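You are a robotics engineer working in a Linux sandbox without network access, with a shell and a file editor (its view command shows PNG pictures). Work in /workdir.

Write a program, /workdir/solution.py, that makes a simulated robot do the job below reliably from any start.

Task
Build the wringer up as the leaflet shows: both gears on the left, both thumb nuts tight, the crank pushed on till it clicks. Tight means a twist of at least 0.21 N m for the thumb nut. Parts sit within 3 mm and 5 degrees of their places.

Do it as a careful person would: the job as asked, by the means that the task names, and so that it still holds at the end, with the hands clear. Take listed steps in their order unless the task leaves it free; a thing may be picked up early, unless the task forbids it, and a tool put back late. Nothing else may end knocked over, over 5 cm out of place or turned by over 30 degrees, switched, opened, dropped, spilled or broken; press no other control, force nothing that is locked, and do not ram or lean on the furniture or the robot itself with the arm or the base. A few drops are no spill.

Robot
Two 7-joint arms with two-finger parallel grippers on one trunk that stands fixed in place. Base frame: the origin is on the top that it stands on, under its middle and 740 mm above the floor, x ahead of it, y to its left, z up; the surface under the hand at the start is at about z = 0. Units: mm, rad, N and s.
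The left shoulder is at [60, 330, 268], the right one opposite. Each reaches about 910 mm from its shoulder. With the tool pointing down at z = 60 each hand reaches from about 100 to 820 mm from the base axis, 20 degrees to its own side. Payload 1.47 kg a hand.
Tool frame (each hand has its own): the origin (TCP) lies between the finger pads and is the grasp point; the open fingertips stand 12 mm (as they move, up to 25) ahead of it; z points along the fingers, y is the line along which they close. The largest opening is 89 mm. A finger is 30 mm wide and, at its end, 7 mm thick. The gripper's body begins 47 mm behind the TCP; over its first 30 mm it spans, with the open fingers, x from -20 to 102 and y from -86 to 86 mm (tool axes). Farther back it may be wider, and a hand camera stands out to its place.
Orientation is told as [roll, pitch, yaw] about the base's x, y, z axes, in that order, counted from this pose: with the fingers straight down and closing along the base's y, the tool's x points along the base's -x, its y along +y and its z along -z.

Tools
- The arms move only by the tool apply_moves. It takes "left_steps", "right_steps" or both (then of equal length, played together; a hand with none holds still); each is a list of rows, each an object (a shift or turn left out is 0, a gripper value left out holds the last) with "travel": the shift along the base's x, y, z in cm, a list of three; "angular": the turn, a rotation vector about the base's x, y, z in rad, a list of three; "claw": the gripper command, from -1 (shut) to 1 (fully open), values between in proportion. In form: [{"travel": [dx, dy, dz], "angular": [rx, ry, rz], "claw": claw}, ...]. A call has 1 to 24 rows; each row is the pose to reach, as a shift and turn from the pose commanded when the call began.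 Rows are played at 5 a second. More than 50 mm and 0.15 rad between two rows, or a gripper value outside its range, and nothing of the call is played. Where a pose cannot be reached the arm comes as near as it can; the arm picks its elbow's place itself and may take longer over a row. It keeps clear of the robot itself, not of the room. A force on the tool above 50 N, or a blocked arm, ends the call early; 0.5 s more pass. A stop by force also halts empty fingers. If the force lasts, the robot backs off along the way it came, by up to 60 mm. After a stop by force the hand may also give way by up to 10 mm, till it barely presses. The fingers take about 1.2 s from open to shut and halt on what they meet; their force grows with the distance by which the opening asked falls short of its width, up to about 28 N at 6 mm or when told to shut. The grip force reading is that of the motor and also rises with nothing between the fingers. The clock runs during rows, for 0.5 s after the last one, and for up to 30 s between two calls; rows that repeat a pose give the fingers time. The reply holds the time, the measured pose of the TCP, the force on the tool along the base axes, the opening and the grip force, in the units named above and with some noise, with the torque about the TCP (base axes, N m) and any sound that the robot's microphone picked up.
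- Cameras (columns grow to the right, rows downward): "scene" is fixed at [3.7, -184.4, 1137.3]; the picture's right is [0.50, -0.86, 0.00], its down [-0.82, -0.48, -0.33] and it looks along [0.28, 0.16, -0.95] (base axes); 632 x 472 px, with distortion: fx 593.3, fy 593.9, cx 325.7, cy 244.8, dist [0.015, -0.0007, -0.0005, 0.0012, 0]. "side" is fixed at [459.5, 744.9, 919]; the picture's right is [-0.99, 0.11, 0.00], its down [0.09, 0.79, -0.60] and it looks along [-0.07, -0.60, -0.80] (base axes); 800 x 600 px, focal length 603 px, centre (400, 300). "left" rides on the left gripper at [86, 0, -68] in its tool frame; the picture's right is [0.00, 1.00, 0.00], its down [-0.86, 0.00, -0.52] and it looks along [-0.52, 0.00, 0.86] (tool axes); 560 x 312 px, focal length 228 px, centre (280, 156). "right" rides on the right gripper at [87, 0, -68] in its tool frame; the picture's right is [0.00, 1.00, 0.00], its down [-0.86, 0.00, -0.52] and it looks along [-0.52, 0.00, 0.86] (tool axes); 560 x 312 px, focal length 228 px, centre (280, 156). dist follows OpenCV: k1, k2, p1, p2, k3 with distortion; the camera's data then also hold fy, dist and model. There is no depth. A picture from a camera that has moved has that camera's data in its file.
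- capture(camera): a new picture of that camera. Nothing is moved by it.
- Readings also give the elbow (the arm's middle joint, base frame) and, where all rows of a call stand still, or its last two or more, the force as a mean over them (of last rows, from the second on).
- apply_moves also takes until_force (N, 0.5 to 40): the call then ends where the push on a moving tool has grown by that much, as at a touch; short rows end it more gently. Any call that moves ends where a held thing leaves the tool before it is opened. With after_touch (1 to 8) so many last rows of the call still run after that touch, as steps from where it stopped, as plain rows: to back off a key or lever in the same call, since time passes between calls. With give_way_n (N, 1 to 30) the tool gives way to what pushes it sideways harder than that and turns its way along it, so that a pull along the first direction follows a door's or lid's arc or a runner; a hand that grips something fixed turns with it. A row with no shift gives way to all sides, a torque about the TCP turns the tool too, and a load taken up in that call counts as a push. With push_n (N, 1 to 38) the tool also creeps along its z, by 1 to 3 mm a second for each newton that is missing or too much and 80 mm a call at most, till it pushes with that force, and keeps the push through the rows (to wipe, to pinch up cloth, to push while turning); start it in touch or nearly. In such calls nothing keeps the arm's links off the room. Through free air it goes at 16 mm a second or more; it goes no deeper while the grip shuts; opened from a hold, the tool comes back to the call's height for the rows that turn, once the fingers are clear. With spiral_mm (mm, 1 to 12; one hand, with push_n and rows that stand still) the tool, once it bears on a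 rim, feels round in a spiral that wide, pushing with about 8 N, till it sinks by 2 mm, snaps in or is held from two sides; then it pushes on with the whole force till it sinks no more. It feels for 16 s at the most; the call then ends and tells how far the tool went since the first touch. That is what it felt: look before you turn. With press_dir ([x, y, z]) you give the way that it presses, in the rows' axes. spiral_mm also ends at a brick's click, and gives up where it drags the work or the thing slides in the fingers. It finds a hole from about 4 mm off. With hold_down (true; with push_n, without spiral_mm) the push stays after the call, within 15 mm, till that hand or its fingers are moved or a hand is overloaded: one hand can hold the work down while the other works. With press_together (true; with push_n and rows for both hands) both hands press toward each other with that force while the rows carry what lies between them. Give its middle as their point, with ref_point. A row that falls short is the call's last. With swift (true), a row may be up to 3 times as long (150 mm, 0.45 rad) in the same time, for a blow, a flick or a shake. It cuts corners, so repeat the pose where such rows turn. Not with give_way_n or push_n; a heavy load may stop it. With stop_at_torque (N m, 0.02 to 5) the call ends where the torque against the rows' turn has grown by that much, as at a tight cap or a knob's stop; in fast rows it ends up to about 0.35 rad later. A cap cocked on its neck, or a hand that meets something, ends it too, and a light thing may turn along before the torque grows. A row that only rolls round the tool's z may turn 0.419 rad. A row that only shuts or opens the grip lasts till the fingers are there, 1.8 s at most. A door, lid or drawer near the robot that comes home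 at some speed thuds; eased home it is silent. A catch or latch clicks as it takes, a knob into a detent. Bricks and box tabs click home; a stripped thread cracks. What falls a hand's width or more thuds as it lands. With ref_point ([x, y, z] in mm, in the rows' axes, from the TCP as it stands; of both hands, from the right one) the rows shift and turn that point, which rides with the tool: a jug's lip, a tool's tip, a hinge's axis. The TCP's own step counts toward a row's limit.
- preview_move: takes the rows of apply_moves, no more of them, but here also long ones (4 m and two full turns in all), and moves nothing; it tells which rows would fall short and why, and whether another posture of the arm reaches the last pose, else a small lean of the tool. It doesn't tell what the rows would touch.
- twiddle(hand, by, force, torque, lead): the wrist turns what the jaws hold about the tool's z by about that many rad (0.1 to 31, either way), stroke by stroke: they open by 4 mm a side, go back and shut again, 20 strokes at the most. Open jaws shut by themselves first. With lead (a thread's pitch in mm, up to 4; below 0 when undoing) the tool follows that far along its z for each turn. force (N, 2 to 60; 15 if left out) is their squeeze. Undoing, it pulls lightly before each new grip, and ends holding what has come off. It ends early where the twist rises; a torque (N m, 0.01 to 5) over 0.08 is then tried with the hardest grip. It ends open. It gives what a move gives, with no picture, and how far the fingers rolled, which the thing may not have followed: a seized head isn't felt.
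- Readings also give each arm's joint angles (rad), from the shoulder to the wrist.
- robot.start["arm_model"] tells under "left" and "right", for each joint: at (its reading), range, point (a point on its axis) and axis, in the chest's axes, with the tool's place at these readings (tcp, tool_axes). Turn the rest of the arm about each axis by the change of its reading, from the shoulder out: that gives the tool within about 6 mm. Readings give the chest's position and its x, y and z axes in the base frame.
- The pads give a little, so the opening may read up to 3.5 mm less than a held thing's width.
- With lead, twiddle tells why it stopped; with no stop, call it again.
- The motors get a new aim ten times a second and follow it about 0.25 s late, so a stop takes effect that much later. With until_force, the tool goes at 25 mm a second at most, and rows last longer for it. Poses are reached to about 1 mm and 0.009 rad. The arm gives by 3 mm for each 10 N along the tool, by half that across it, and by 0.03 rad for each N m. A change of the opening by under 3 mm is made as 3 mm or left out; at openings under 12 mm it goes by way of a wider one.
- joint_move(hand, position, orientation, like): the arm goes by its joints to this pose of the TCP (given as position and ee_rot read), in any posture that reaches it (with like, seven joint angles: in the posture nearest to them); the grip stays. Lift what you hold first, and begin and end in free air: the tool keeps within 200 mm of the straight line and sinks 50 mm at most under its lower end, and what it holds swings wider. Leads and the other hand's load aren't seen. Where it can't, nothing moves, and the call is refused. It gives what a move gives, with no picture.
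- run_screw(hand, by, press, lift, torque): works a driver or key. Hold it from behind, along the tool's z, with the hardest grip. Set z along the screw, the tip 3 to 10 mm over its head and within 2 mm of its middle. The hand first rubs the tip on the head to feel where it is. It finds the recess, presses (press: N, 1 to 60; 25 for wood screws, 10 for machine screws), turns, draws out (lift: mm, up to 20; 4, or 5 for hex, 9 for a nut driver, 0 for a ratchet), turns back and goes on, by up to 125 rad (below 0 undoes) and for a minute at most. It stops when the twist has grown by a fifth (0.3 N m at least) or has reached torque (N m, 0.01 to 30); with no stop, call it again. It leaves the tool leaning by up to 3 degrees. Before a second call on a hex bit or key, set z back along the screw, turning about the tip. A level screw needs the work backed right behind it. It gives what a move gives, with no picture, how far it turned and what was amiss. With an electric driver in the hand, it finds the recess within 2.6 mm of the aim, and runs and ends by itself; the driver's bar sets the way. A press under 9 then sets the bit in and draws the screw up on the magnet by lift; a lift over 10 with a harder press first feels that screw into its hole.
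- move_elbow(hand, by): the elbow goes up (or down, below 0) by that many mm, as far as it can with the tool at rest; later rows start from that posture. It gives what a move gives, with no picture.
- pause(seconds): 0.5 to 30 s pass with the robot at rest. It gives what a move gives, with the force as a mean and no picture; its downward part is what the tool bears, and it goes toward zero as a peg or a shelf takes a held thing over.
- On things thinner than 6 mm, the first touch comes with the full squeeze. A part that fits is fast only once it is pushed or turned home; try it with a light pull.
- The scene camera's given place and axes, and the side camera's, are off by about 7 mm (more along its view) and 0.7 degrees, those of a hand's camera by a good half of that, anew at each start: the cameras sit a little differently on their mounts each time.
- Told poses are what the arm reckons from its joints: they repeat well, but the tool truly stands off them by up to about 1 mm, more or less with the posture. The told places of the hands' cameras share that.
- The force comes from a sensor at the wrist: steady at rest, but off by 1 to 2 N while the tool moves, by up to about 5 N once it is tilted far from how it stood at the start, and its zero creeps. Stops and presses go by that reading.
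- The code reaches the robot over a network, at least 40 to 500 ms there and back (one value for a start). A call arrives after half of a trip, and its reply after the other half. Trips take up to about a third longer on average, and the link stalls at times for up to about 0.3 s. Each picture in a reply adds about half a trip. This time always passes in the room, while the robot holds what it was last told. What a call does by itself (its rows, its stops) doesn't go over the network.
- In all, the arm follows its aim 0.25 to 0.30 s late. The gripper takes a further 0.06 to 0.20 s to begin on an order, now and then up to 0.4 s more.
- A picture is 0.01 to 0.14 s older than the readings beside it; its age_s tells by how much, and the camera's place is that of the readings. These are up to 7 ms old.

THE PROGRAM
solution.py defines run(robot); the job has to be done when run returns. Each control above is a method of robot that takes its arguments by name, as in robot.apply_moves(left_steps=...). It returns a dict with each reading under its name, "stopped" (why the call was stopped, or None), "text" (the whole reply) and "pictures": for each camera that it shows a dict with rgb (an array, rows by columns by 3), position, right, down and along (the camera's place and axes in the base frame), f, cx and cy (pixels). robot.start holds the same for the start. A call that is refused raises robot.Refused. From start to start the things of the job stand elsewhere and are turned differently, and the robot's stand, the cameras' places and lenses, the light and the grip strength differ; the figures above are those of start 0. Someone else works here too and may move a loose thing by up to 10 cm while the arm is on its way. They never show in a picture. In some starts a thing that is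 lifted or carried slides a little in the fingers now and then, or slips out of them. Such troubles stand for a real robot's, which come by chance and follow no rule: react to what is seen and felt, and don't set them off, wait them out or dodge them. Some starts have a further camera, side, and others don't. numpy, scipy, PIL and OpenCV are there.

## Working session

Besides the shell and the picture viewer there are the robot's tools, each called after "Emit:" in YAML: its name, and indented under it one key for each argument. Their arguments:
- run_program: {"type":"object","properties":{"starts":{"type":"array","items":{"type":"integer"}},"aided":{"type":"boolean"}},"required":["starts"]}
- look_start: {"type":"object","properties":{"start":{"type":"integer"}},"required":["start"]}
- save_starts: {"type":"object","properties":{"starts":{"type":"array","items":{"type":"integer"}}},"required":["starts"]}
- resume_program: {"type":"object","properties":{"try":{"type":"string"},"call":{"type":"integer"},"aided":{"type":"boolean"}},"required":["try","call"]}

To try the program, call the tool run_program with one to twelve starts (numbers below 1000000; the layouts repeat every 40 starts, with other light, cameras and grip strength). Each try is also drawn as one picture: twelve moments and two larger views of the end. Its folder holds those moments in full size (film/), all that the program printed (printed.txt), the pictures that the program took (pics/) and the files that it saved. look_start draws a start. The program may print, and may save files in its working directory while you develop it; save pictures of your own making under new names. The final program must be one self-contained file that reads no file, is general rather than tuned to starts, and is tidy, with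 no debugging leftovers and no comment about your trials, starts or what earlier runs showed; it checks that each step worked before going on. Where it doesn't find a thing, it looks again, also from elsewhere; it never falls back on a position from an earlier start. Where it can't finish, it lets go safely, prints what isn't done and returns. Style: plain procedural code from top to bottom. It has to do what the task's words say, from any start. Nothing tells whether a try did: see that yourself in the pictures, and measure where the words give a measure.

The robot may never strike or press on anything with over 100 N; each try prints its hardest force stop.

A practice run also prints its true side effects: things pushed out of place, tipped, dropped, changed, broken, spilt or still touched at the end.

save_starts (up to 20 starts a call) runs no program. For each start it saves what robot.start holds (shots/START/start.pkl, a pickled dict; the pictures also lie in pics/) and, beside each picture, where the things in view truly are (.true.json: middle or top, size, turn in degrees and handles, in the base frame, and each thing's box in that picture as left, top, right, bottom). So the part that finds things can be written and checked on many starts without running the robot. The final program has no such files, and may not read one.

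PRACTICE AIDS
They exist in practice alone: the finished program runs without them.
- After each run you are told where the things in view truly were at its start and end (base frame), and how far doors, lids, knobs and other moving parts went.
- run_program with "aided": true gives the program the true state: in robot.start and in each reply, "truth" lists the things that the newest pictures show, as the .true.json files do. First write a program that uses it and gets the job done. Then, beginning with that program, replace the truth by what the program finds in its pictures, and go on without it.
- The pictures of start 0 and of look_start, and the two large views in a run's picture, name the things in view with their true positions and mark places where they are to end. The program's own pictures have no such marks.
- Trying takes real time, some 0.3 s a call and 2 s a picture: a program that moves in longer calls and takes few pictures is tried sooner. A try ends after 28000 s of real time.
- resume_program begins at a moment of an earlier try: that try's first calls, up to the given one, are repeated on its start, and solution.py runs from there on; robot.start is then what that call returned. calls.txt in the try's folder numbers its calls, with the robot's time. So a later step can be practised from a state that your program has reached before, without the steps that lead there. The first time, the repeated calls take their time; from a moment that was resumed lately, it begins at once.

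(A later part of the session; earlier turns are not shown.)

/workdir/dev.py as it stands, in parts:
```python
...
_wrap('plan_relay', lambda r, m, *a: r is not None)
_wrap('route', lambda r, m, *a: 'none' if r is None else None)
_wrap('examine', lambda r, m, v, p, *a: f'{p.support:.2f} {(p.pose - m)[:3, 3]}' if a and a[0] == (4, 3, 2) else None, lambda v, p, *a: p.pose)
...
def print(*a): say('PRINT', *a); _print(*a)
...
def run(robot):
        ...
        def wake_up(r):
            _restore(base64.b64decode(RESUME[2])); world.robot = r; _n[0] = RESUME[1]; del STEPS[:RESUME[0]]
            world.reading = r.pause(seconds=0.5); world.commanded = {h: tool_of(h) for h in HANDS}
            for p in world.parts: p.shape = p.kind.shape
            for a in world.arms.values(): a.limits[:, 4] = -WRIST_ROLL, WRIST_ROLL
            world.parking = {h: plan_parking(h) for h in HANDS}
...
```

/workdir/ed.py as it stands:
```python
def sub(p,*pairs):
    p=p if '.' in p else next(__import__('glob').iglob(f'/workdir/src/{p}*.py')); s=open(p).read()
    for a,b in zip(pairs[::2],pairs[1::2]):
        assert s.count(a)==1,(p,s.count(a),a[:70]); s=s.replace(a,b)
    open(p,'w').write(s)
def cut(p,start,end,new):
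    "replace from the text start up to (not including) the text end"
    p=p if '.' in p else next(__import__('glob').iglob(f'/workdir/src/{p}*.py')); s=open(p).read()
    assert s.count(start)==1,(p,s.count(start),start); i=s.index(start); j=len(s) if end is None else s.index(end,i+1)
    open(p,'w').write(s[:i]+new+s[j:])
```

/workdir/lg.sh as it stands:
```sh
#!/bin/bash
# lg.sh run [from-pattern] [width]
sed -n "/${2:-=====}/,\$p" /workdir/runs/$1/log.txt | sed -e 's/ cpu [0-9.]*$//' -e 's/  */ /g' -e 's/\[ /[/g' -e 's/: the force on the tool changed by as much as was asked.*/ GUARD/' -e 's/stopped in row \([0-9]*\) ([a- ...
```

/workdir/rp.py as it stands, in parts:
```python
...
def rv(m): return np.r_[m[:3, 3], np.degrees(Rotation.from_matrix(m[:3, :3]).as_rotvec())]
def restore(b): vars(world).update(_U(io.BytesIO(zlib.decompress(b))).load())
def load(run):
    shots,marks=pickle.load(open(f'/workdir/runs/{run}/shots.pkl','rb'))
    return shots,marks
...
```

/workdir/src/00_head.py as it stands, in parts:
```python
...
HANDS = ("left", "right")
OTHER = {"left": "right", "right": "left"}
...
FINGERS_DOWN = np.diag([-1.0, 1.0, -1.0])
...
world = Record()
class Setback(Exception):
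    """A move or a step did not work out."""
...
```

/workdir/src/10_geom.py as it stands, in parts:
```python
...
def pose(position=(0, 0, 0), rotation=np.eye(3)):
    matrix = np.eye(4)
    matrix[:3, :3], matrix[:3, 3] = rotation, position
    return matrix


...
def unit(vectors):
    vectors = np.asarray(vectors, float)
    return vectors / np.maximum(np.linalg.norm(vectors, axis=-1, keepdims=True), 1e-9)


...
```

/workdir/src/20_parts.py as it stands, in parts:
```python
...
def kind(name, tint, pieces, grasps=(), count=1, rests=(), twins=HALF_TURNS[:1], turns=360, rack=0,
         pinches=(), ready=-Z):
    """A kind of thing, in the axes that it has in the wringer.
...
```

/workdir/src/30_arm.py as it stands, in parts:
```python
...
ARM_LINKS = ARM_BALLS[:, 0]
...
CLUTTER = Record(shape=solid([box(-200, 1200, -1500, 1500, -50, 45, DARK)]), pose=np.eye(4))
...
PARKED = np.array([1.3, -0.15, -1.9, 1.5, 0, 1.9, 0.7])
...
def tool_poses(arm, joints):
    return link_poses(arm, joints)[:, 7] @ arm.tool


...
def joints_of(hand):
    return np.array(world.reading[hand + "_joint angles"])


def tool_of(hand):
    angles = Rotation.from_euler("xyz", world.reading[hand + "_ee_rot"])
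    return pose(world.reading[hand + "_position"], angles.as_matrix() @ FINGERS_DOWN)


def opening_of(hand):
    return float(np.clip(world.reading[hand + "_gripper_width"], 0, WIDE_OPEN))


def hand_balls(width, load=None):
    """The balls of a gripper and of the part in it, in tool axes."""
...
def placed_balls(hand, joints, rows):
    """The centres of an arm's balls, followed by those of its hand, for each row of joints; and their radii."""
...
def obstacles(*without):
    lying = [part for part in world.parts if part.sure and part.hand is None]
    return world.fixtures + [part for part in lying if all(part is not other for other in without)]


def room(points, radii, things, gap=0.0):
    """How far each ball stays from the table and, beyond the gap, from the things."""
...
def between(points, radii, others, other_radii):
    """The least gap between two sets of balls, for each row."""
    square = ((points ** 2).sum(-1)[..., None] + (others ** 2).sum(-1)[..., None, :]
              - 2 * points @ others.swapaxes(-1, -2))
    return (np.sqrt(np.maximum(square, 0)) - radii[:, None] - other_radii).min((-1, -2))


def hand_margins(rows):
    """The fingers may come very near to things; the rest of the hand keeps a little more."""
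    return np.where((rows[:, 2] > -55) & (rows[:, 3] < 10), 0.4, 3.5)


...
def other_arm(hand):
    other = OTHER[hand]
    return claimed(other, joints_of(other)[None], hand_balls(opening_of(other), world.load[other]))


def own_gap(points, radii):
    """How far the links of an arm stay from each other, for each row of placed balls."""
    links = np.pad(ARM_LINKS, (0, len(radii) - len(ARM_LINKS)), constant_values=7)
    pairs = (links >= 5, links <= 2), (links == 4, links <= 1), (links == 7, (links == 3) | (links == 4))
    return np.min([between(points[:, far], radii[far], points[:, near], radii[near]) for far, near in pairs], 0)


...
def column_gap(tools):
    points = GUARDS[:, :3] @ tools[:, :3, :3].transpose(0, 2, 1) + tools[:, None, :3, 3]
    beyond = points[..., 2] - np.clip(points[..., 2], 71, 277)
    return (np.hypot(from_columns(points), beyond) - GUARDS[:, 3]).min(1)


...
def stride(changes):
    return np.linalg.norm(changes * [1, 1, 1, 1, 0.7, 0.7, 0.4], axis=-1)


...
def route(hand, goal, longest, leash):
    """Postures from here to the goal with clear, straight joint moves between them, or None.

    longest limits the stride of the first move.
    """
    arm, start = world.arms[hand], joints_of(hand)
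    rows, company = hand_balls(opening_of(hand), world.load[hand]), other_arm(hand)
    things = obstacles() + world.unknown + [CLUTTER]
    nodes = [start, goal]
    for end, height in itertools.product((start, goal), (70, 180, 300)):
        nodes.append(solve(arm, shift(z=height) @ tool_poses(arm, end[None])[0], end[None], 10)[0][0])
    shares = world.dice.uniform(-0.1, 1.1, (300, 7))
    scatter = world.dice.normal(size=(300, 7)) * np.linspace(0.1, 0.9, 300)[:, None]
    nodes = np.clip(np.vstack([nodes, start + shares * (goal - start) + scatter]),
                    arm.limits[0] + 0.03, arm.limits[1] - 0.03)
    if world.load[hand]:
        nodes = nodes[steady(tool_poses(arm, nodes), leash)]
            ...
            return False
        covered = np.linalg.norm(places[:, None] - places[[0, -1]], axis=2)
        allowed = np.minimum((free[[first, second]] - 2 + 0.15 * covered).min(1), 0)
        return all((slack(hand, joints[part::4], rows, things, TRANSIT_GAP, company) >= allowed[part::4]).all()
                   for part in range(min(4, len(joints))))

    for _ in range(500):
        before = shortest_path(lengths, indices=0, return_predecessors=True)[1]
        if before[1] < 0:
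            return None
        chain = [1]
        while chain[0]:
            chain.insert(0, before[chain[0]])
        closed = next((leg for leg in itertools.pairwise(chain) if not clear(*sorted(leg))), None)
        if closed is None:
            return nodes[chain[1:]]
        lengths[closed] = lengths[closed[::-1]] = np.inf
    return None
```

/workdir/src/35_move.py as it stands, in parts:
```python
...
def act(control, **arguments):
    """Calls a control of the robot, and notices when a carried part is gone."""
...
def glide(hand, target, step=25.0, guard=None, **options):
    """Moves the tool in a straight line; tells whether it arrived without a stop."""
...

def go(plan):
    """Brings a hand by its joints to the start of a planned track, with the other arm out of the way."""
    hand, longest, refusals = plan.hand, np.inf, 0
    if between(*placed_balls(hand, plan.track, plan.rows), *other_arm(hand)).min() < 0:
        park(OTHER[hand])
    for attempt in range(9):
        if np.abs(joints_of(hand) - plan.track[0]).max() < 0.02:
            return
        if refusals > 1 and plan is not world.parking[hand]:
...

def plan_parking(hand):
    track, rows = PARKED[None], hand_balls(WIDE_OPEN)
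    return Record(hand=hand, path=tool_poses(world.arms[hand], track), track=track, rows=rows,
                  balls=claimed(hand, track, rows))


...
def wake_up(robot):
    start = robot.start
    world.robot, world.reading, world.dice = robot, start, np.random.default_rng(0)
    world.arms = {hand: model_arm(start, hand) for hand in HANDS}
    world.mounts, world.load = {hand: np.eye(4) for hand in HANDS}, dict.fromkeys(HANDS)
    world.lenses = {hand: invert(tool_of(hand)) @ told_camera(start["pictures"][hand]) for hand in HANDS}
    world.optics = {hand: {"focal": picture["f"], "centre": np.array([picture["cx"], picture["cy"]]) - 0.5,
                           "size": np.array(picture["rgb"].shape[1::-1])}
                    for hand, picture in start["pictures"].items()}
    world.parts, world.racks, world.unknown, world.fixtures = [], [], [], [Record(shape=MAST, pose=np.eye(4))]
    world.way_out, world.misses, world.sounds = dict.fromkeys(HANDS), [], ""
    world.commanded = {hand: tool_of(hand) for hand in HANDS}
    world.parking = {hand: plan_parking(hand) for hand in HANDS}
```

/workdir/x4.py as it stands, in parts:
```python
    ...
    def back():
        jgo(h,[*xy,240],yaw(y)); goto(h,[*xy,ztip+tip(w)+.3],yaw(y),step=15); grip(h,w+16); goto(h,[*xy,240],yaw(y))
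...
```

```bash
cd /workdir; cat src/50_hold.py
```

```text
# ---------------------------------------------------------------- taking and putting down

# The tool's lean in degrees, how far the fingertips' lower corner then stands behind what they pinch, and a price.
LEANS = ((0, 15.5, 0), (20, 8.6, 0), (35, 3.4, 0), (50, -1.7, 0), (65, -6.9, 0),
         (12, 22, 1.5), (27, 15, 1.5), (42, 6, 1.5), (52, 3, 1.5), (62, 0.5, 1.5))


def way_down(tool):
    """The poses by which the tool comes down to a grasp; into the frame, it comes from straight above it."""
    up = unit(Z - tool[2, 1] * tool[:3, 1])
    way, top = up - tool[:3, 2], 70
    if (np.abs(carry(invert(world.frame.pose), tool[:3, 3])) < FRAME.shape.high)[:2].all():
        up, way, top = Z, Z, max(230 - tool[2, 3], 70)
    return [pose(way / way[2] * height + 15 * up) @ tool for height in (*np.arange(top, 30, -45), 25, 0)] + [tool]


def leaning(plan):
    return 0.04 * np.degrees(np.arccos(min(-plan.path[-1][2, 2], 1)))


def reaches(hand, hold, part, lies):
    """The plans that bring the open hand round a part, for each of the poses in which it might lie."""
    things, plans = obstacles(part) + world.racks + world.unknown, []
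    for lie in lies:
        for spare, gap, price in ((16, 5, 0), (11, 1.5, 1), (8, 0, 3)):
            path, rows = way_down(lie @ hold.pose), hand_balls(hold.width + spare)
            if hand_fits(path, rows, things, gap):
                plan = posture(hand, path, rows, things, gap)
                if plan:
                    plans.append(Record(**vars(plan) | {"cost": plan.cost + price + leaning(plan) / 2}, hold=hold,
                                        opening=hold.width + spare, lie=lie))
                    break
    return plans


def fittings(hand, hold, step):
    """The plans that bring a part, so held, to its place in the wringer."""
    things, plans = obstacles(*unfitted(step.kind)) + world.unknown, []
    for twin in step.kind.twins:
        path = [tool_at(step, twin, invert(hold.pose), stop) for stop in step.stops]
        plan = posture(hand, path, hand_balls(hold.width + 7), things, 0, spare=1.2 if step.kind is NUT else 0)
        if plan:
            plans.append(Record(**vars(plan) | {"cost": plan.cost + leaning(plan)}, twin=twin))
    return plans


def tool_at(step, twin, grip, stop):
    """Where the tool is when the part in it is so many mm short of its release."""
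    return world.frame.pose @ pose(step.way * stop) @ step.release @ twin @ invert(grip)


def best_pair(firsts, seconds):
    """The cost of the two plans that go best together, and those plans; or None."""
    pairs = [(first.cost + second.cost + 0.25 * np.abs(first.track[0] - second.track[0]).max(), first, second)
             for first in firsts for second in seconds]
    return min(pairs, key=lambda pair: pair[0], default=None)


def plan_transfer(part, lie, offers):
    """The best way to take a part that lies so and to fit it with the same grip, or None."""
    if lie[:3, :3] @ part.kind.ready @ -Z < 0.96:
        return None
    lies = [lie @ twin for twin in part.kind.twins]
    pairs = [best_pair(reaches(hand, hold, part, lies), plans) for hand, hold, plans in offers]
    return min(filter(None, pairs), key=lambda pair: pair[0], default=None)


def is_handy(pair, offers):
    """Whether such a way is not much more awkward than the fitting itself has to be."""
    return pair is not None and pair[0] < min(plan.cost for *_, plans in offers for plan in plans) + 7


def go_in(plan):
    """Moves to the start of a plan whose path leads in among things, and notes the way out."""
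    go(plan)
    world.way_out[plan.hand] = plan.path


def come_out(hand):
    """Leaves by the way that the hand came in."""
    path, world.way_out[hand] = world.way_out[hand], None
    if path:
        way = unit(path[0][:3, 3] - path[-1][:3, 3])
        left = (path[0][:3, 3] - tool_of(hand)[:3, 3]) @ way
        if left > 30:
            glide(hand, pose(18 * unit(path[-2][:3, 3] - path[-1][:3, 3])) @ world.commanded[hand], 8, guard=25)
        if left > 3:
            glide(hand, pose(way * ((path[0][:3, 3] - tool_of(hand)[:3, 3]) @ way)) @ world.commanded[hand], 14)


def come_down(part, plan):
    """Brings the open fingers round a part, looking twice on the way; gives the tool pose that was aimed at."""
    hand, expected = plan.hand, part.pose
    examine(snap(hand), part, (8, 5, 3, 2))
    if part.support > 0.45 and apart(part.pose, expected) < 8:
        plan.lie, expected = part.pose @ invert(expected) @ plan.lie, part.pose
        path = way_down(plan.lie @ plan.hold.pose)
        if glide(hand, path[-3], 10, guard=7):
            examine(snap(hand), part, (4, 3, 2))
            if part.support > 0.3 and apart(part.pose, expected) < 4:
                part.pose = expected
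                if all(glide(hand, stop, 10, guard=7) for stop in path[-2:]):
                    return path[-1]
                if apart(tool_of(hand), path[-1]) < 3:
                    glide(hand, shift(z=0.7) @ tool_of(hand))
                    return path[-1]
    part.pose = expected
    if "out of reach" in world.reading["text"]:
        world.misses.append(plan)
        raise Setback(f"the {hand} hand does not reach the {part.kind.name}")
    part.sure = False
    raise Setback(f"the {part.kind.name} does not lie as it was seen")


def shut_on(part, hand, width):
    """Shuts a hand on a part of this width; tells whether it is held."""
    set_opening(hand, 0)
    if not width - 4.5 < opening_of(hand) < width + 3:
        return False
    world.load[hand], part.hand, part.width = part, hand, opening_of(hand)
    return True


def pick_up(part, plan):
    hand = plan.hand
    set_opening(hand, plan.opening)
    go_in(plan)
    tool = come_down(part, plan)
    if not shut_on(part, hand, plan.hold.width):
        part.sure = False
        world.misses.append(plan)
        set_opening(hand, plan.opening)
        raise Setback(f"the {part.kind.name} was not caught")
    part.taken = part.grip = shift(z=(tool - tool_of(hand))[:3, 3] @ tool[:3, 2]) @ invert(plan.hold.pose)
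    part.home = plan
    come_out(hand)


def put_down(part, plan):
    hand = part.hand
    go_in(plan)
    path = way_down(plan.lie @ invert(part.grip))
    if glide(hand, path[-2], 10, guard=6):
        glide(hand, shift(z=-3) @ path[-1], 3, guard=3)
    if not world.reading["stopped"] and apart(tool_of(hand), path[-1]) > 6:
        world.misses.append(plan)
        raise Setback(f"the {hand} hand does not reach down with the {part.kind.name}")
    let_go(part, sure=False)
    set_opening(hand, plan.opening)
    come_out(hand)
    look_closely(middle(part) * [1, 1, 0], [part.kind])


def loose_holds(kind, lie, resting):
    """Ways to take a part that lies so, only to put it down resting so.

    Where the fingertips come down on the table first, a small part is let go that little way above it.
    """
    lying = Record(shape=kind.shape, pose=lie)
    ground = 0 if is_large(kind) else max(lowest(lying), 0)
    for (lean, behind, price), way, twin, (centre, closing, width) in itertools.product(
            LEANS, BOTH, kind.twins[:6] if kind.turns == 0 else [np.eye(4)], kind.pinches):
        centre, closing = carry(lie @ twin, np.array(centre)), (lie @ twin)[:3, :3] @ closing
        if abs(closing[2]) < (0.6 if is_large(kind) else 0.3) and (lean or way > 0):
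            level, angle = unit(closing * [1, 1, 0]), np.radians(lean)
            back = np.cross(level, Z) * way
            along = -np.cos(angle) * Z - np.sin(angle) * back
            corner = centre * [1, 1, 0] + back * behind + Z * max(centre[2] - 10, ground + 2)
            tips = corner - 15.5 * (np.cos(angle) * back - np.sin(angle) * Z)
            for side in BOTH if kind.turns or (tips - centre) @ along > 0 else ():
                tool = grasp(tips, side * level, along, width).pose
                lifts = [lift for lift in ((0,) if is_large(kind) else (0, 3, 5, 7, 9, 11))
                         if hand_fits([shift(z=lift) @ resting @ invert(lie) @ tool], hand_balls(width + 8), [], 0)]
                if lifts and hand_fits([tool], hand_balls(width + 11), [lying], -0.5):
                    yield Record(pose=invert(lie) @ tool, width=width, lift=lifts[0],
                                 price=price + lifts[0] / 2 + np.linalg.norm(centre - middle(lying)) / 40)


def free_lies(part, resting):
    """Poses on the open table, near the part and the frame, for a part that rests so."""
    inner = cv2.erode(np.uint8(world.table), np.ones((41, 41), np.uint8), borderValue=0) > 0
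    spots = map_cells(0)[::14, ::14][inner[::14, ::14]]
    things, rows = obstacles(part) + world.racks + world.unknown, balls(part.shape)
    spots = spots[(room(spots + 30 * Z, 0, things, 45) > 0) & (spots[:, 0] > 150) & (from_columns(spots) > 190)]
    order = np.linalg.norm(spots - middle(part), axis=1) + np.linalg.norm(spots - middle(world.frame), axis=1)
    for spot, angle in itertools.product(spots[np.argsort(order)[:40]], range(0, 360, 45)):
        lie = pose(spot) @ turn(Z, angle) @ resting
        if room(carry(shift(z=0.6) @ lie, rows[:, :3]), rows[:, 3], things, 25).min() > 0:
            yield lie


def takes(part, holds, lie):
    """Plans to take a part that lies so, by these holds and either hand."""
    return (plan for hold in holds for hand in HANDS for plan in reaches(hand, hold, part, [lie]))


def plan_put(part, resting, serves):
    """The plans to take a part by the easiest hold and to put it down, resting so, where that serves; or None."""
    ends = [part.pose] + [part.pose @ shift(z=part.shape.high[2]) @ turn(X, 180)] * (part.kind.turns == 0)
    picks = sorted((pick for lie in ends for pick in takes(part, loose_holds(part.kind, lie, resting), lie)),
                   key=lambda pick: pick.cost + pick.hold.price)[:12]
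    lies, useless = list(free_lies(part, resting)) if picks else [], set()
    for pick, index in itertools.product(picks, range(len(lies))):
        puts = [] if index in useless else reaches(pick.hand, pick.hold, part, [shift(z=pick.hold.lift) @ lies[index]])
        if puts and puts[0].cost < pick.cost + 8:
            if serves(lies[index]):
                return pick, puts[0]
            useless.add(index)
    return None


def plan_relay(part, offers):
    """The plans to put a part down ready for fitting, or else so that it can be turned so next; or None."""
    kind, lying, ready = part.kind, -part.pose[2, :3], rested(part.kind, part.kind.ready)
    upright = lying @ kind.ready > 0.8
    resting = rested(kind, lying) if upright else ready
    plans = plan_put(part, resting,
                     lambda lie: is_handy(plan_transfer(part, lie @ invert(resting) @ ready, offers), offers))
    for down in sorted(kind.rests, key=lambda down: -down @ lying):
        onward = [] if plans or down @ kind.ready > 0.8 else list(loose_holds(kind, rested(kind, down), ready))
        if onward:
            plans = plan_put(part, rested(kind, down), lambda lie: len(list(takes(part, onward, lie))) > len(onward) / 3)
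    if plans or upright:
        return plans
    return plan_put(part, rested(kind, lying), lambda lie: apart(lie, part.pose) > 80)


def relay(part, offers):
    """Moves or turns a part that is not handy to fit from where it lies; tells whether there was a way."""
    plans = plan_relay(part, offers)
    if plans:
        pick_up(part, plans[0])
        put_down(part, plans[1])
    return plans is not None
```

```bash
cd /workdir; cat src/60_fit.py src/70_run.py
```

```text
# ---------------------------------------------------------------- fitting parts to the wringer

GRIP_LEEWAY = leeway((3, 0.5, 3), (0.7, 5, 0.7))
WATCHES = [*itertools.product((165, 220, 300, 420), (12, 30, 50)), (240, 72), (300, 72), (420, 72)]
END_PLAY = 2.5
SLIPS = [shift(), shift(z=5), shift(x=5), shift(x=-5), turn(Y, 9), turn(Y, -9)]
SEARCH = [(0, 0), (0, 0), (1.5, 0), (-1.5, 0), (0.7, 1.3), (-0.7, -1.3), (-0.7, 1.3), (0.7, -1.3), (3.2, 0), (-3.2, 0)]


def near_frame(without):
    return [part for part in world.parts if part.fitted and part is not without] + [world.leaflet]


def fit_to_frame(views, part, guess, spread, reaches, pivot=None):
    """Fits a part from a guess on, with the frame as the measure of where the cameras are."""
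    guessed = Record(shape=part.shape, pose=guess, hand=part.hand)
    return fit(views, guessed, spread, reaches, pivot, [world.frame], near_frame(part), (0.7, 0.1), (0.3, 0.03))


def measure_grip(part, hands):
    """Measures how the part sits in the fingers, as seen against the frame.

    Between the pads it can only have slid and turned; of a stubby part, the pictures tell little about the turn.
    """
    views, tool, slid = snap(*hands), tool_of(part.hand), part.grip @ invert(part.taken)
    stubby = np.max(part.shape.high - part.shape.low) < 40
    turned = turn(Y, np.degrees(np.arctan2(slid[0, 2], slid[2, 2])) * (0.5 if stubby else 1))
    loose = GRIP_LEEWAY * np.repeat([1, 0.2 if stubby else 1], 3)

    def attempt(slip, spread, reaches):
        guess = tool @ slip @ shift(slid[0, 3], 0, slid[2, 3]) @ turned @ part.taken
        return fit_to_frame(views, part, guess, spread, reaches, tool)

    best = attempt(shift(), loose * [0.3, 1, 0.3, 1, 0.3, 1], (3, 3, 2))
    for slip in SLIPS[:1 if best.support > 0.8 else 4 if stubby else 6]:
        slipped = attempt(slip, loose, (7, 4, 3, 2))
        if slipped.support > max(best.support + 0.05, 0.45):
            best = slipped
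    part.pose, part.grip, part.support = best.pose, invert(tool) @ best.pose, best.support


def information(view, part, pivot):
    edges = visible_edges(view, part, [world.frame, *near_frame(part)])
    rows = twist_rows(edges, pivot)
    return rows.T * (edges.weight * edges.contour * np.where(edges.tint == STEEL, 0.3, 1)) @ rows


def post_watcher(part, plan):
    """Brings the other hand's camera to where it adds most to what the holding hand's camera sees."""
    hand = part.hand
    company = claimed(hand, np.vstack([plan.track, joints_of(hand)]), hand_balls(part.width + 20, part))
    levers = np.array([np.hstack([np.eye(3), np.cross(corner, np.eye(3))])
                       for corner in carry(part.grip, corners(part.shape))])
    held = {stop: Record(shape=part.shape, pose=plan.path[stop] @ part.grip) for stop in (0, 2)}
    plans = aims(OTHER[hand], middle(held[2]), WATCHES, company)
    costs = 0.1 * np.array([effort(watch) for watch in plans])
    for stop, weight in ((0, 0.15), (2, 0.5)):
        tool, holding = plan.path[stop], (hand, plan.track[stop])
        known = np.diag(GRIP_LEEWAY ** -2) + 0.3 * information(outlook(hand, holding), held[stop], tool)
        for index, watch in enumerate(plans):
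            view = outlook(watch.hand, holding, (watch.hand, watch.track[0]))
            doubt = np.linalg.inv(known + information(view, held[stop], tool))
            costs[index] += weight * np.log(np.einsum("nij,jk,nik->", levers, doubt, levers))
    return go_to_any([plans[index] for index in np.argsort(costs)]) + [hand]


def line_up(part, step, twin, hands, stop, within):
    """Measures and corrects till the part stands in line at a stop, within so many mm."""
    for _ in range(3):
        measure_grip(part, hands)
        if part.support < 0.25 and is_large(part.kind):
            raise Setback(f"the {step.name} is not seen in the fingers")
        if not hand_fits([tool_at(step, twin, part.grip, 0)], hand_balls(part.width), obstacles(), -4):
            raise Setback(f"the {step.name} has slid too far in the fingers")
        target = tool_at(step, twin, part.grip, stop)
        glide(part.hand, target, 4, guard=8)
        if farthest(part.shape, target @ part.grip, part.pose) < within:
            return


def draw_back(part, step, twin, stop):
    """Takes a held part straight back to a stop."""
    way = world.frame.pose[:3, :3] @ step.way
    left = (tool_at(step, twin, part.grip, stop) - tool_of(part.hand))[:3, 3] @ way
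    glide(part.hand, pose(way * left) @ world.commanded[part.hand], 8, guard=25)


def approach(part, step, twin, hands):
    """Takes a held part from clear of the frame to just before its entry."""
    for _ in range(3):
        line_up(part, step, twin, hands, step.stops[0], 8)
        if glide(part.hand, tool_at(step, twin, part.grip, step.stops[2]), 10, guard=8):
            return
        draw_back(part, step, twin, step.stops[0])
    raise Setback(f"the {step.name} touched before its entry")


def insert(part, step, twin, hands):
    """Takes a held part from before its entry to its release, under a force guard."""
    hand, axes = part.hand, world.frame.pose[:3, :3]
    way = axes @ step.way
    for along, across in SEARCH:
        line_up(part, step, twin, hands, step.stops[2], 2.5)
        offset = tool_of(hand)[:3, :2] @ [along, across]
        offset = pose(offset - offset @ way * way)
        if along or across:
            glide(hand, offset @ tool_at(step, twin, part.grip, step.stops[2]), 4, guard=8)
        glide(hand, offset @ tool_at(step, twin, part.grip, -0.3 * step.push), 5, guard=step.push or 8)
        if (tool_of(hand) - tool_at(step, twin, part.grip, 0))[:3, 3] @ way < 2.5:
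            if step.aside:
                glide(hand, pose(axes @ X * step.aside) @ world.commanded[hand], 1)
            return
        draw_back(part, step, twin, step.stops[2])
    raise Setback(f"the {step.name} did not go in")


def clicked():
    return "snap" in world.sounds or "click" in world.sounds


def shove(hand, travel, guard):
    """Pushes against a thing, and then eases off where the hand stands."""
    target = pose(travel) @ world.commanded[hand]
    glide(hand, target, 1.5, guard=guard)
    if not world.reading["stopped"]:
        world.commanded[hand] = target
        glide(hand, tool_of(hand))
    world.commanded[hand] = tool_of(hand)


def press_hub(part, way, guard):
    """Lets go of the crank, presses on its hub with the shut fingertips and takes hold of it again."""
    hand, width, held = part.hand, part.width, world.commanded[part.hand]
    let_go(part, sure=True)
    set_opening(hand, width + 12)
    glide(hand, pose(40 * way) @ held, 10, guard=10)
    set_opening(hand, 0)
    edge = min(carry(held, np.array([(15.5, 0, fingertip(0)), (-15.5, 0, fingertip(0))])), key=lambda end: end @ way)
    touching = pose(carry(part.pose, -23 * Y) - edge) @ held
    glide(hand, pose(8 * way) @ touching, 6, guard=10)
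    shove(hand, -32 * way, guard)
    glide(hand, pose(40 * way) @ held, 10)
    set_opening(hand, width + 12)
    glide(hand, held, 6, guard=8)
    if not shut_on(part, hand, width):
        part.sure = False
        raise Setback("the crank came off again")


def push_on(part, step, hands):
    """Pushes the crank on till it clicks."""
    way = world.frame.pose[:3, :3] @ step.way
    shove(part.hand, -24 * way, 30)
    for guard in (38, None, None):
        if not clicked():
            measure_grip(part, hands)
            press_hub(part, way, guard)
    if not clicked():
        raise Setback("the crank did not click")


def crank_offset(part, seat, hands):
    """How far the crank is seen to stand inward of its seat, and by how many degrees it has swung."""
    views, spread = snap(*hands), leeway((0.7, 3, 0.7), (0.5, 6, 0.5))
    results = [fit_to_frame(views, part, seat @ turn(Y, swing), spread, (7, 4, 3, 2), seat)
               for swing in range(-42, 43, 14)]
    travel, spin = difference(np.eye(4), invert(seat) @ max(results, key=lambda result: result.support).pose)
    return np.clip(travel[1], -END_PLAY, END_PLAY), np.degrees(spin[1])


def hang_crank(part, step, hand, hands):
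    """Turns the crank to and fro, which sets the pressure blocks upright, till it hangs straight amid its play."""
    seat = world.frame.pose @ step.seat
    held, inward, swing = invert(seat) @ world.commanded[hand], END_PLAY, 0
    for _ in range(4):
        glide(hand, seat @ held, 6, guard=8)
        set_opening(hand, 0)
        held = shift(y=-inward) @ held
        for angle in (-26, -swing):
            glide(hand, seat @ turn(Y, angle) @ held, 1, guard=20)
        set_opening(hand, part.width + 12)
        glide(hand, seat @ shift(y=-70) @ held, 10, guard=15)
        inward, swing = crank_offset(part, seat, hands)
        if abs(inward) < 1.3 and abs(swing) < 2:
            return


def tighten(hand):
    """Runs a nut down its stud; tells whether it took the torque. One that binds at once is backed off first."""
    top = tool_of(hand)[2, 3]
    for index, torque in enumerate((0.3, 0.3, 0.3, 0.3, 0.3, 0.26, 0.26, 0.23)):
        stopped = act("twiddle", hand=hand, by=20.0, lead=1.25, torque=torque)["stopped"] or ""
        if "twist" in stopped and index:
            return True
        if "twist" in stopped:
            act("twiddle", hand=hand, by=-3.0, lead=-1.25)
        if "nothing" in stopped or top - tool_of(hand)[2, 3] > 17:
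            break
    return False


def inspect(part, step, hands):
    """Raises a setback if a part that was let go is seen off its seat, or is missed there and found elsewhere."""
    views, seat = snap(*hands), world.frame.pose @ step.seat
    for looks_left in (2, 1, 0):
        results = [fit_to_frame(views, part, pose(step.way * lift) @ seat, leeway(2, 3), (4, 3, 2))
                   for lift in (0, 5, 10)]
        best = max(results, key=lambda result: result.support + 0.08 * (result is results[0]))
        part.pose, part.support, part.seen = seat, best.support, best.pose
        if best.support > 0.4 and farthest(part.shape, best.pose, seat) < (9 if part.kind is CRANK else 4.5):
            return
        if looks_left:
            views += view_from(plan_look(middle(part), 240, 5, views))
    part.fitted, part.sure = False, best.support > 0.55
    if part.sure:
        part.pose = best.pose
    else:
        with contextlib.suppress(Setback):
            find_again(part)
    if part.sure and (best.support > 0.55 or np.linalg.norm(middle(part) - middle(Record(shape=part.shape, pose=seat))) > 4):
        raise Setback(f"the {step.name} is not in its place")
    part.pose, part.fitted, part.sure = seat, True, True


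def fetch(step):
    """Takes up a part for a step, so that it can be fitted; gives it and the plan for fitting it."""
    spares = unfitted(step.kind)
    offers = [(hand, hold, plans) for hand in HANDS for hold in step.kind.grasps
              if (plans := fittings(hand, hold, step))]
    for relays_left in (3, 2, 1, 0) if offers else ():
        for part in spares:
            if not part.sure:
                find_again(part)
        choices = [(*pair, part) for part in spares if (pair := plan_transfer(part, part.pose, offers))]
        best = min(choices, key=lambda choice: choice[0], default=None)
        if relays_left and not is_handy(best, offers) and any(relay(part, offers) for part in spares):
            continue
        if best is None:
            break
        _, pick, plan, part = best
        pick_up(part, pick)
        return part, plan
    places = [middle(part) for part in spares if part.sure]
    for part in world.parts:
        if part.sure and not part.fitted and any(np.linalg.norm(middle(part) - place) < 150 for place in places):
            part.sure = False
    raise Setback(f"no way was found to bring the {step.name} to its place")


def do_step(step):
    part, plan = fetch(step)
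    hand, width = part.hand, part.width
    go_in(plan)
    hands = post_watcher(part, plan)
    approach(part, step, plan.twin, hands)
    world.sounds = ""
    insert(part, step, plan.twin, hands)
    if step.kind is CRANK:
        push_on(part, step, hands)
    let_go(part, sure=True)
    part.fitted = True
    if step.kind is CRANK:
        hang_crank(part, step, hand, hands)
    tight = step.kind is not NUT or tighten(hand)
    set_opening(hand, width + 8)
    come_out(hand)
    inspect(part, step, hands)
    if not tight:
        print(f"The {step.name} did not take its torque.")




# ---------------------------------------------------------------- the job

def free_hands():
    """Draws the hands back and puts what they hold where it was taken from."""
    for hand in HANDS * 2:
        with contextlib.suppress(Setback):
            come_out(hand)
            if world.load[hand]:
                put_down(world.load[hand], world.load[hand].home)


def complete(step):
    patience = 16
    while patience > 0:
        try:
            return do_step(step)
        except Setback as trouble:
            print(f"{step.name}: {trouble}")
            patience -= 8 if isinstance(trouble, Loss) else 1
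            free_hands()
            if any(world.load.values()):
                break
    raise Setback(f"the {step.name} could not be fitted")


def retire(hand):
    """Sets down what a hand still holds, below where it is, and parks the arm."""
    with contextlib.suppress(Setback):
        part = world.load[hand]
        if part:
            above = world.commanded[hand]
            glide(hand, shift(z=-above[2, 3]) @ above, 10, guard=4)
            let_go(part, sure=False)
            set_opening(hand, part.width + 10)
            glide(hand, above, 10, guard=15)
    with contextlib.suppress(Setback):
        park(hand)


def run(robot):
    wake_up(robot)
    steps = list(STEPS)
    try:
        map_table()
        while steps:
            complete(steps[0])
            steps.pop(0)
    except Setback as trouble:
        print(f"Giving up: {trouble}. Not done: {', '.join(step.name for step in steps)}.")
    for hand in HANDS:
        retire(hand)
```

```bash
cd /workdir; for s in 51 57 76; do echo "#### $s"; grep -n "route none" runs/021_start$s/log.txt | head -3; n=$(grep -n "route none" runs/021_start$s/log.txt | head -1 | cut -d: -f1); grep -n "no clear way" runs/021_start$s/log.txt | head -4; done; ./lg.sh 021_start51 "===== crank" 220 | head -60; cat lib.py; cat t_route.py
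```

```text
#### 51
29:[144 279] route none cpu 7.6
55:[229 451] route none cpu 4.6
56:[229 451] route none cpu 5.1
208:[723 1640] PRINT crank: no clear way for the left arm
219:[724 1648] PRINT crank: no clear way for the left arm
230:[725 1663] PRINT crank: no clear way for the left arm
241:[726 1676] PRINT crank: no clear way for the left arm
#### 57
99:[430 824] route none cpu 3.4
100:[430 824] route none cpu 4.2
103:[445 856] route none cpu 3.5
233:[719 1727] PRINT crank: no clear way for the left arm
252:[745 1785] PRINT crank: no clear way for the left arm
271:[771 1844] PRINT crank: no clear way for the left arm
290:[797 1898] PRINT crank: no clear way for the left arm
#### 76
128:[532 1003] route none cpu 4.6
129:[532 1003] route none cpu 5.9
130:[532 1003] route none cpu 4.5
171:[596 1503] PRINT near feed board: no clear way for the right arm
182:[597 1513] PRINT near feed board: no clear way for the right arm
193:[598 1522] PRINT near feed board: no clear way for the right arm
204:[599 1534] PRINT near feed board: no clear way for the right arm
[667 1529] ===== crank
[667 1529] plan_relay True
[675 1549] examine 0.91 [-0.1 0.1 -0. ]
[680 1556] pick_up crank left sup 0.91 moved [-0.4 -0.4 -0. ] width 24.1 cost 0.7 lean 20
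[684 1563] am left [576.7, 391.0, 30.8] [0.2, -0.5, 0.4] 24.1 | row 6 GUARD
[691 1575] identify 1 views at [594.5 425.6 0. ]: crank 0.90 [594.5 425.1 12. ] up [1. -0. -0.]
[694 1580] identify 2 views at [594.5 425.6 0. ]: crank 0.91 [594.4 425. 12. ] up [1. -0. 0.]
[694 1580] put_down crank at [577.3 390.8 30.8]
[694 1580] plan_relay True
[701 1596] examine 0.81 [0.2 0. -0. ]
[706 1603] pick_up crank left sup 0.81 moved [0.6 0.7 -0. ] width 24.1 cost 1.1 lean 20
[706 1603] route none
[711 1618] am left [314.5, 268.4, 58.1] [0.1, -0.9, -0.7] 24.1 | row 7 GUARD
[718 1629] identify 1 views at [279.9 249.8 0. ]: crank 0.64 [278.2 250.2 34.8] up [0. -1. -0.]
[722 1637] identify 2 views at [279.9 249.8 0. ]: crank 0.92 [280.2 250.3 34.6] up [-0. -1. 0.]
[722 1637] put_down crank at [314.7 269.4 57.6]
[723 1640] route none
[723 1640] route none
[723 1640] route none
[723 1640] route none
[723 1640] route none
[723 1640] route none
[723 1640] route none
[723 1640] route none
[723 1640] route none
[723 1640] PRINT crank: no clear way for the left arm
[723 1640] ===== crank
[724 1648] route none
[724 1648] route none
[724 1648] route none
[724 1648] route none
[724 1648] route none
[724 1648] route none
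[724 1648] route none
[724 1648] route none
[724 1648] route none
[724 1648] PRINT crank: no clear way for the left arm
[724 1648] ===== crank
[725 1663] route none
[725 1663] route none
[725 1663] route none
[725 1663] route none
[725 1663] route none
[725 1663] route none
[725 1663] route none
[725 1663] route none
[725 1663] route none
[725 1663] PRINT crank: no clear way for the left arm
[725 1663] ===== crank
[726 1676] route none
[726 1676] route none
[726 1676] route none
[726 1676] route none
[726 1676] route none
[726 1676] route none
[726 1676] route none
[726 1676] route none
[726 1676] route none
[726 1676] PRINT crank: no clear way for the left arm
[726 1676] ===== crank
# loads the source modules into one namespace for offline work
import glob,pickle,json,sys,os,time
import numpy as np
np.set_printoptions(suppress=True,precision=2,linewidth=200)
for _f in sorted(glob.glob('/workdir/src/[0-9]*.py')): exec(compile(open(_f).read(),_f,'exec'))
NAMES={k.name:k for k in KINDS}; NAMES['crank handle']=CRANK
def truth(s):
    th={}
    for f in glob.glob(f'/workdir/shots/{s}/pics/*.true.json'):
        for t in json.load(open(f))['things']: th[(t['name'],tuple(t['centre']))]=t
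    return list(th.values())
def start(s): return pickle.load(open(f'/workdir/shots/{s}/start.pkl','rb'))
def true_pose(t):
    n=t['name']; c=np.array(t['centre']); a=t['yaw']
    if n=='leaflet': return pose([*c[:2],0])@turn(Z,a+90)@shift(-96.5)
    k=NAMES[n]
    if k in(DRIVEN,TOP): return pose(c)@turn(Z,a+180)@shift(0,4.5 if k is DRIVEN else -4)
    if k is CRANK: return pose(c)@turn(Z,a)@shift(-35,35)@turn(Y,-90)
    return pose([*c[:2],t['foot_top_z'][0]])@turn(Z,a+90)
from lib import *
def load(s,run='008'):
    data,am,th=pickle.load(open(f'runs/{run}_start{s}/data.pkl','rb'))
    st=start(s); world.robot=Record(start=st); wake_up(world.robot)
    return data,th
if __name__=='__main__':
  for s in (3,10,27,12):
    data,th=load(s)
    lf=next(t for t in th if t['name']=='leaflet'); dr=next(t for t in th if t['name']=='driven roller')
    world.fixtures+=[Record(shape=LEAFLET_STAND,pose=true_pose(lf)),Record(shape=FRAME.shape,pose=shift(dr['centre'][0]+90,dr['centre'][1]-312))]
    rng=np.random.default_rng(1); n=f=0; T=0;L=0
    for i in range(25):
        a,b=rng.choice(len(data),2,replace=False); h=data[a][1]
        if data[b][1]!=h: continue
        world.reading=dict(data[a][3]); world.reading[OTHER[h]+'_joint angles']=world.parking[OTHER[h]].track[0]
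        t0=time.time(); g=np.array(data[b][3][h+'_joint angles']); r=route(h,g,[]); T+=time.time()-t0; n+=1
        if r is None: f+=1; print(s,h,joints_of(h),g, slack(h,np.array([joints_of(h),g]),hand_balls(89),obstacles(),25,other_arm(h)))
        else: L+=len(r)
    print(s,n,f,T/n,L/(n-f))
```

```bash
cd /workdir; cat > t_x.py <<'EOF'
from rp import *
import glob
def last_reading(shots,n):
    return [s for s in shots if s[0]<=n][-1][3]
for run,hand,n in (('021_start51','left',723),('021_start57','left',719),('021_start76','right',596)):
    shots,marks=load(run)
    m=[m for m in marks if m[0]=='pick_up' and m[1]<=n+1][-1]
    restore(m[2]); world.reading=last_reading(shots,n+1)
    print(run,m[0],m[1],[s[0] for s in shots if s[0]<=n+1][-1])
    j=joints_of(hand); print('joints',j,'other',joints_of(OTHER[hand]),'tool',rv(tool_of(hand)),'other tool',rv(tool_of(OTHER[hand])))
    print('limits',world.arms[hand].limits)
    rows=hand_balls(opening_of(hand)); things=obstacles()+world.unknown+[CLUTTER]; company=other_arm(hand)
    points,radii=placed_balls(hand,j[None],rows)
    margins=np.concatenate([np.full(len(ARM_LINKS),14),hand_margins(rows)]); moving=slice(np.count_nonzero(ARM_LINKS<2),None)
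    print('room',[ (round(float(room(points[:,moving],(radii+margins)[moving],[t],20).min()),1)) for t in things])
    print('own',own_gap(points,radii)-16,'col',column_gap(tool_poses(world.arms[hand],j[None]))-10,'other',between(points,radii,*company)-5)
    for k in range(3):
        t=time.time(); r=route(hand,PARKED,np.inf,110); print('park route',r is not None,time.time()-t)
        r=route(OTHER[hand],PARKED,np.inf,110); print('other park route',r is not None)
EOF
python t_x.py
```

```text
021_start51 pick_up 724 722
joints [-2.02  0.09  1.32  2.62  0.76  1.51 -2.71] other [ 1.2   0.5   0.1   1.48  0.01  1.17 -1.86] tool [314.4  310.5  147.8   83.47 -83.85  58.99] other tool [ 226.    251.8   188.2     0.16 -176.79   -0.61]
limits [[-3.05 -2.02 -3.05 -0.05 -2.3  -1.66 -3.05]
 [ 3.05  2.06  3.05  3.16  2.3   3.11  3.05]]
room [118.6, 118.6, 118.6, 118.6, 118.6, 118.6, 118.6, 118.6, 118.6, 118.6, 118.6, 118.6, 118.6, 118.6, 118.6, 118.6, 118.6, 118.6, -1.6, 118.6]
own [64.89] col [110.77] other [10.]
park route False 4.780858516693115
other park route True
park route False 0.7556412220001221
other park route True
park route False 0.7557470798492432
other park route True
021_start57 pick_up 707 714
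joints [-1.88  0.12  1.19  2.69  0.75  1.54 -2.78] other [ 1.4   0.48  0.08  1.92 -0.74  0.82 -1.16] tool [282.8  279.8  145.4   76.64 -81.16  60.35] other tool [196.1  212.8   73.9   -1.67 152.09   1.27]
limits [[-3.05 -2.02 -3.05 -0.05 -2.3  -1.66 -3.05]
 [ 3.05  2.06  3.05  3.16  2.3   3.11  3.05]]
room [104.9, 104.9, 104.9, 104.9, 104.9, 104.9, 104.9, 104.9, 104.9, 104.9, 104.9, 104.9, 104.9, 104.9, 104.9, 104.9, 104.9, 104.9, 104.9, 104.9]
own [54.42] col [77.68] other [-2.97]
park route False 0.2505781650543213
other park route True
park route False 0.24007439613342285
other park route True
park route False 0.2417607307434082
other park route True
021_start76 pick_up 597 595
joints [ 1.4   0.45  0.05  1.81 -0.89  1.83  2.47] other [ 0.43 -0.09  0.41  2.1   0.04  1.1   0.25] tool [308.3   34.6  213.9  118.77 -49.53  84.47] other tool [359.8   -9.6  241.5  172.09 -49.74   1.76]
limits [[-3.05 -2.02 -3.05 -0.05 -2.3  -1.66 -3.05]
 [ 3.05  2.06  3.05  3.16  2.3   3.11  3.05]]
room [71.1, 25.4, 184.0, 184.0, 184.0, 7.2, 184.0, 184.0, 184.0, 184.0, 184.0, 184.0, 184.0, 184.0, 184.0, 184.0, 184.0, 184.0, 184.0, 184.0]
own [138.89] col [120.86] other [3.23]
park route False 0.5350852012634277
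other park route True
park route False 0.529141902923584
other park route True
park route False 1.2392492294311523
other park route True
```

```bash
cd /workdir; cat > /tmp/e.py <<'EOF'
from ed import *
cut('35','def go(plan):','def plan_parking','''def travel(plan, attempts):
    """Brings a hand by its joints to the start of a planned track; tells whether it got there."""
    hand, longest, refusals = plan.hand, np.inf, 0
    for attempt in range(attempts):
        if np.abs(joints_of(hand) - plan.track[0]).max() < 0.02:
            return True
        if refusals > 1 and plan is not world.parking[hand]:
            break
        stops = route(hand, plan.track[0], longest, 110 + 40 * attempt)
        for joints in stops:
            tool, start = tool_poses(world.arms[hand], joints[None])[0], joints_of(hand)
            angles = Rotation.from_matrix(tool[:3, :3] @ FINGERS_DOWN).as_euler("xyz")
            try:
                reply = act("joint_move", hand=hand, position=tool[:3, 3].tolist(), orientation=angles.tolist(),
                            like=joints.tolist())
            except Refusal:
                longest = max(0.6 * stride(joints - start), 0.45)
                refusals += np.allclose(joints, plan.track[0])
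                break
            world.trail[hand], longest = world.trail[hand][-5:] + [start], np.inf
            if reply["stopped"]:
                raise Setback(f"the {hand} arm was stopped on its way: {reply['stopped']}")
            if np.allclose(joints, plan.track[0]):
                return True
    return False


def go(plan):
    """Brings a hand to the start of a planned track, with the other arm out of the way."""
    hand, other = plan.hand, OTHER[plan.hand]
    if between(*placed_balls(hand, plan.track, plan.rows), *other_arm(hand)).min() < 0:
        park(other)
    if travel(plan, 3):
        return
    if not world.way_out[other]:
        park(other)
    if not travel(plan, 7):
        world.misses.append(plan)
        raise Setback(f"no clear way for the {hand} arm")


def park(hand):
    """Parks an arm; where it is hemmed in, the other one gives way, and then it draws straight back."""
    for attempts, retreat in ((3, 0), (5, 0), (5, 40), (7, 40)):
        if retreat:
            glide(hand, pose(retreat * unit(Z - tool_of(hand)[:3, 2])) @ world.commanded[hand], 8, guard=6)
        if travel(world.parking[hand], attempts):
            return
        if not world.way_out[OTHER[hand]]:
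            travel(world.parking[OTHER[hand]], attempts)
    raise Setback(f"no clear way for the {hand} arm")


''')
sub('35','world.way_out, world.misses, world.sounds = dict.fromkeys(HANDS), [], ""','world.way_out, world.trail, world.misses, world.sounds = dict.fromkeys(HANDS), dict.fromkeys(HANDS, []), [], ""')
sub('30','''between them, or None.

    longest''','''between them; none if there is no way.

    longest''','nodes = [start, goal]','nodes = [start, goal, *world.trail[hand]]','''        if before[1] < 0:
            return None''','''        if before[1] < 0:
            break''','''        lengths[closed] = lengths[closed[::-1]] = np.inf
    return None''','''        lengths[closed] = lengths[closed[::-1]] = np.inf
    return []''')
sub('dev.py',"'none' if r is None else None","'none' if len(r) == 0 else None","for p in world.parts: p.shape = p.kind.shape","for p in world.parts: p.shape = p.kind.shape\n            if not hasattr(world, 'trail'): world.trail = dict.fromkeys(HANDS, [])")
sub('rp.py',"def restore(b): vars(world).update(","def restore(b): world.trail=dict.fromkeys(HANDS,[]); vars(world).update(")
EOF
python /tmp/e.py 2>&1 || PYTHONPATH=. python /tmp/e.py; ./lg.sh 021_start73 "===== left thumb" 260 | head -50
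```

```text
[529 985] ===== left thumb nut
[538 1002] examine 0.91 [-0. 0. 0.]
[543 1010] pick_up thumb nut left sup 0.91 moved [0.4 -0. -0. ] width 26.8 cost 0.2 lean 0
[546 1018] route none
[550 1041] post_watcher ['right', 'left'] cam [-55. 385. 234.]
[553 1042] mg 2 sup 0.87 change [0.5 0.1 -0.6 0. 0.1 -0. ] at [19.4 109.9 214.1 -0.1 0.3 150.1] 
[558 1047] mg 2 sup 0.84 change [-0. -0.1 0.6 0. 0. 0. ] at [20.1 110. 188.2 -0.3 -0.2 150.1] 
[560 1050] insert at [19.9 110.2 180.5 0.3 -0.5 150. ] F [0.0, 0.3, -0.6]
[561 1050] twiddle left [360.3, 59.2, 202.6] [0.0, 0.5, 0.1] 40.9 | fingers rolled: 18.675 / strokes: 7
[562 1114] twiddle left [360.4, 59.3, 198.9] [0.2, 0.6, -0.2] 40.9 | fingers rolled: 15.708 / strokes: 6
[563 1177] twiddle left [360.0, 60.1, 197.4] [-0.2, 0.5, -0.2] 41.2 | fingers rolled: 5.288 / strokes: 4 / stopped: the twist at the wrist rose to the torque asked for
[563 1214] tighten True
[569 1219] inspect [-0.1 -0.5 0.6 -2.8 -1. 0. ] sup 0.73 
[569 1219] ===== right thumb nut
[569 1219] plan_relay True
[577 1237] examine 0.92 [0.4 -0.5 0. ]
[582 1246] pick_up thumb nut right sup 0.92 moved [-0.3 -0.2 0. ] width 27.6 cost 2.7 lean 50
[585 1252] am right [248.5, -242.0, 29.9] [-0.5, -0.1, 1.0] 27.6 | row 7 GUARD
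[592 1264] identify 1 views at [244.8 -235.6 0. ]: thumb nut 0.77 [245.4 -235.5 6.6] up [-0. 0. 1.]
[598 1278] identify 2 views at [244.8 -235.6 0. ]: thumb nut 0.92 [245. -236.3 7.8] up [-0.1 0.1 1. ]
[598 1278] put_down thumb nut at [248.7 -241.7 29.8]
[605 1292] examine 0.88 [-0.1 -0.2 -0. ]
[610 1300] pick_up thumb nut left sup 0.88 moved [-0.7 -1.7 -0. ] width 27.9 cost 0.3 lean 6
[612 1303] route none
[612 1303] route none
[612 1303] route none
[612 1303] route none
[612 1303] route none
[612 1303] route none
[612 1303] route none
[612 1303] route none
[612 1303] route none
[612 1303] route none
[612 1303] route none
[612 1303] route none
[612 1303] route none
[612 1303] route none
[612 1303] route none
[612 1303] route none
[612 1303] route none
[612 1303] route none
[612 1303] route none
[612 1303] route none
[612 1303] route none
[612 1303] route none
[612 1303] route none
[612 1303] route none
[612 1303] route none
[612 1303] route none
[612 1303] route none
```

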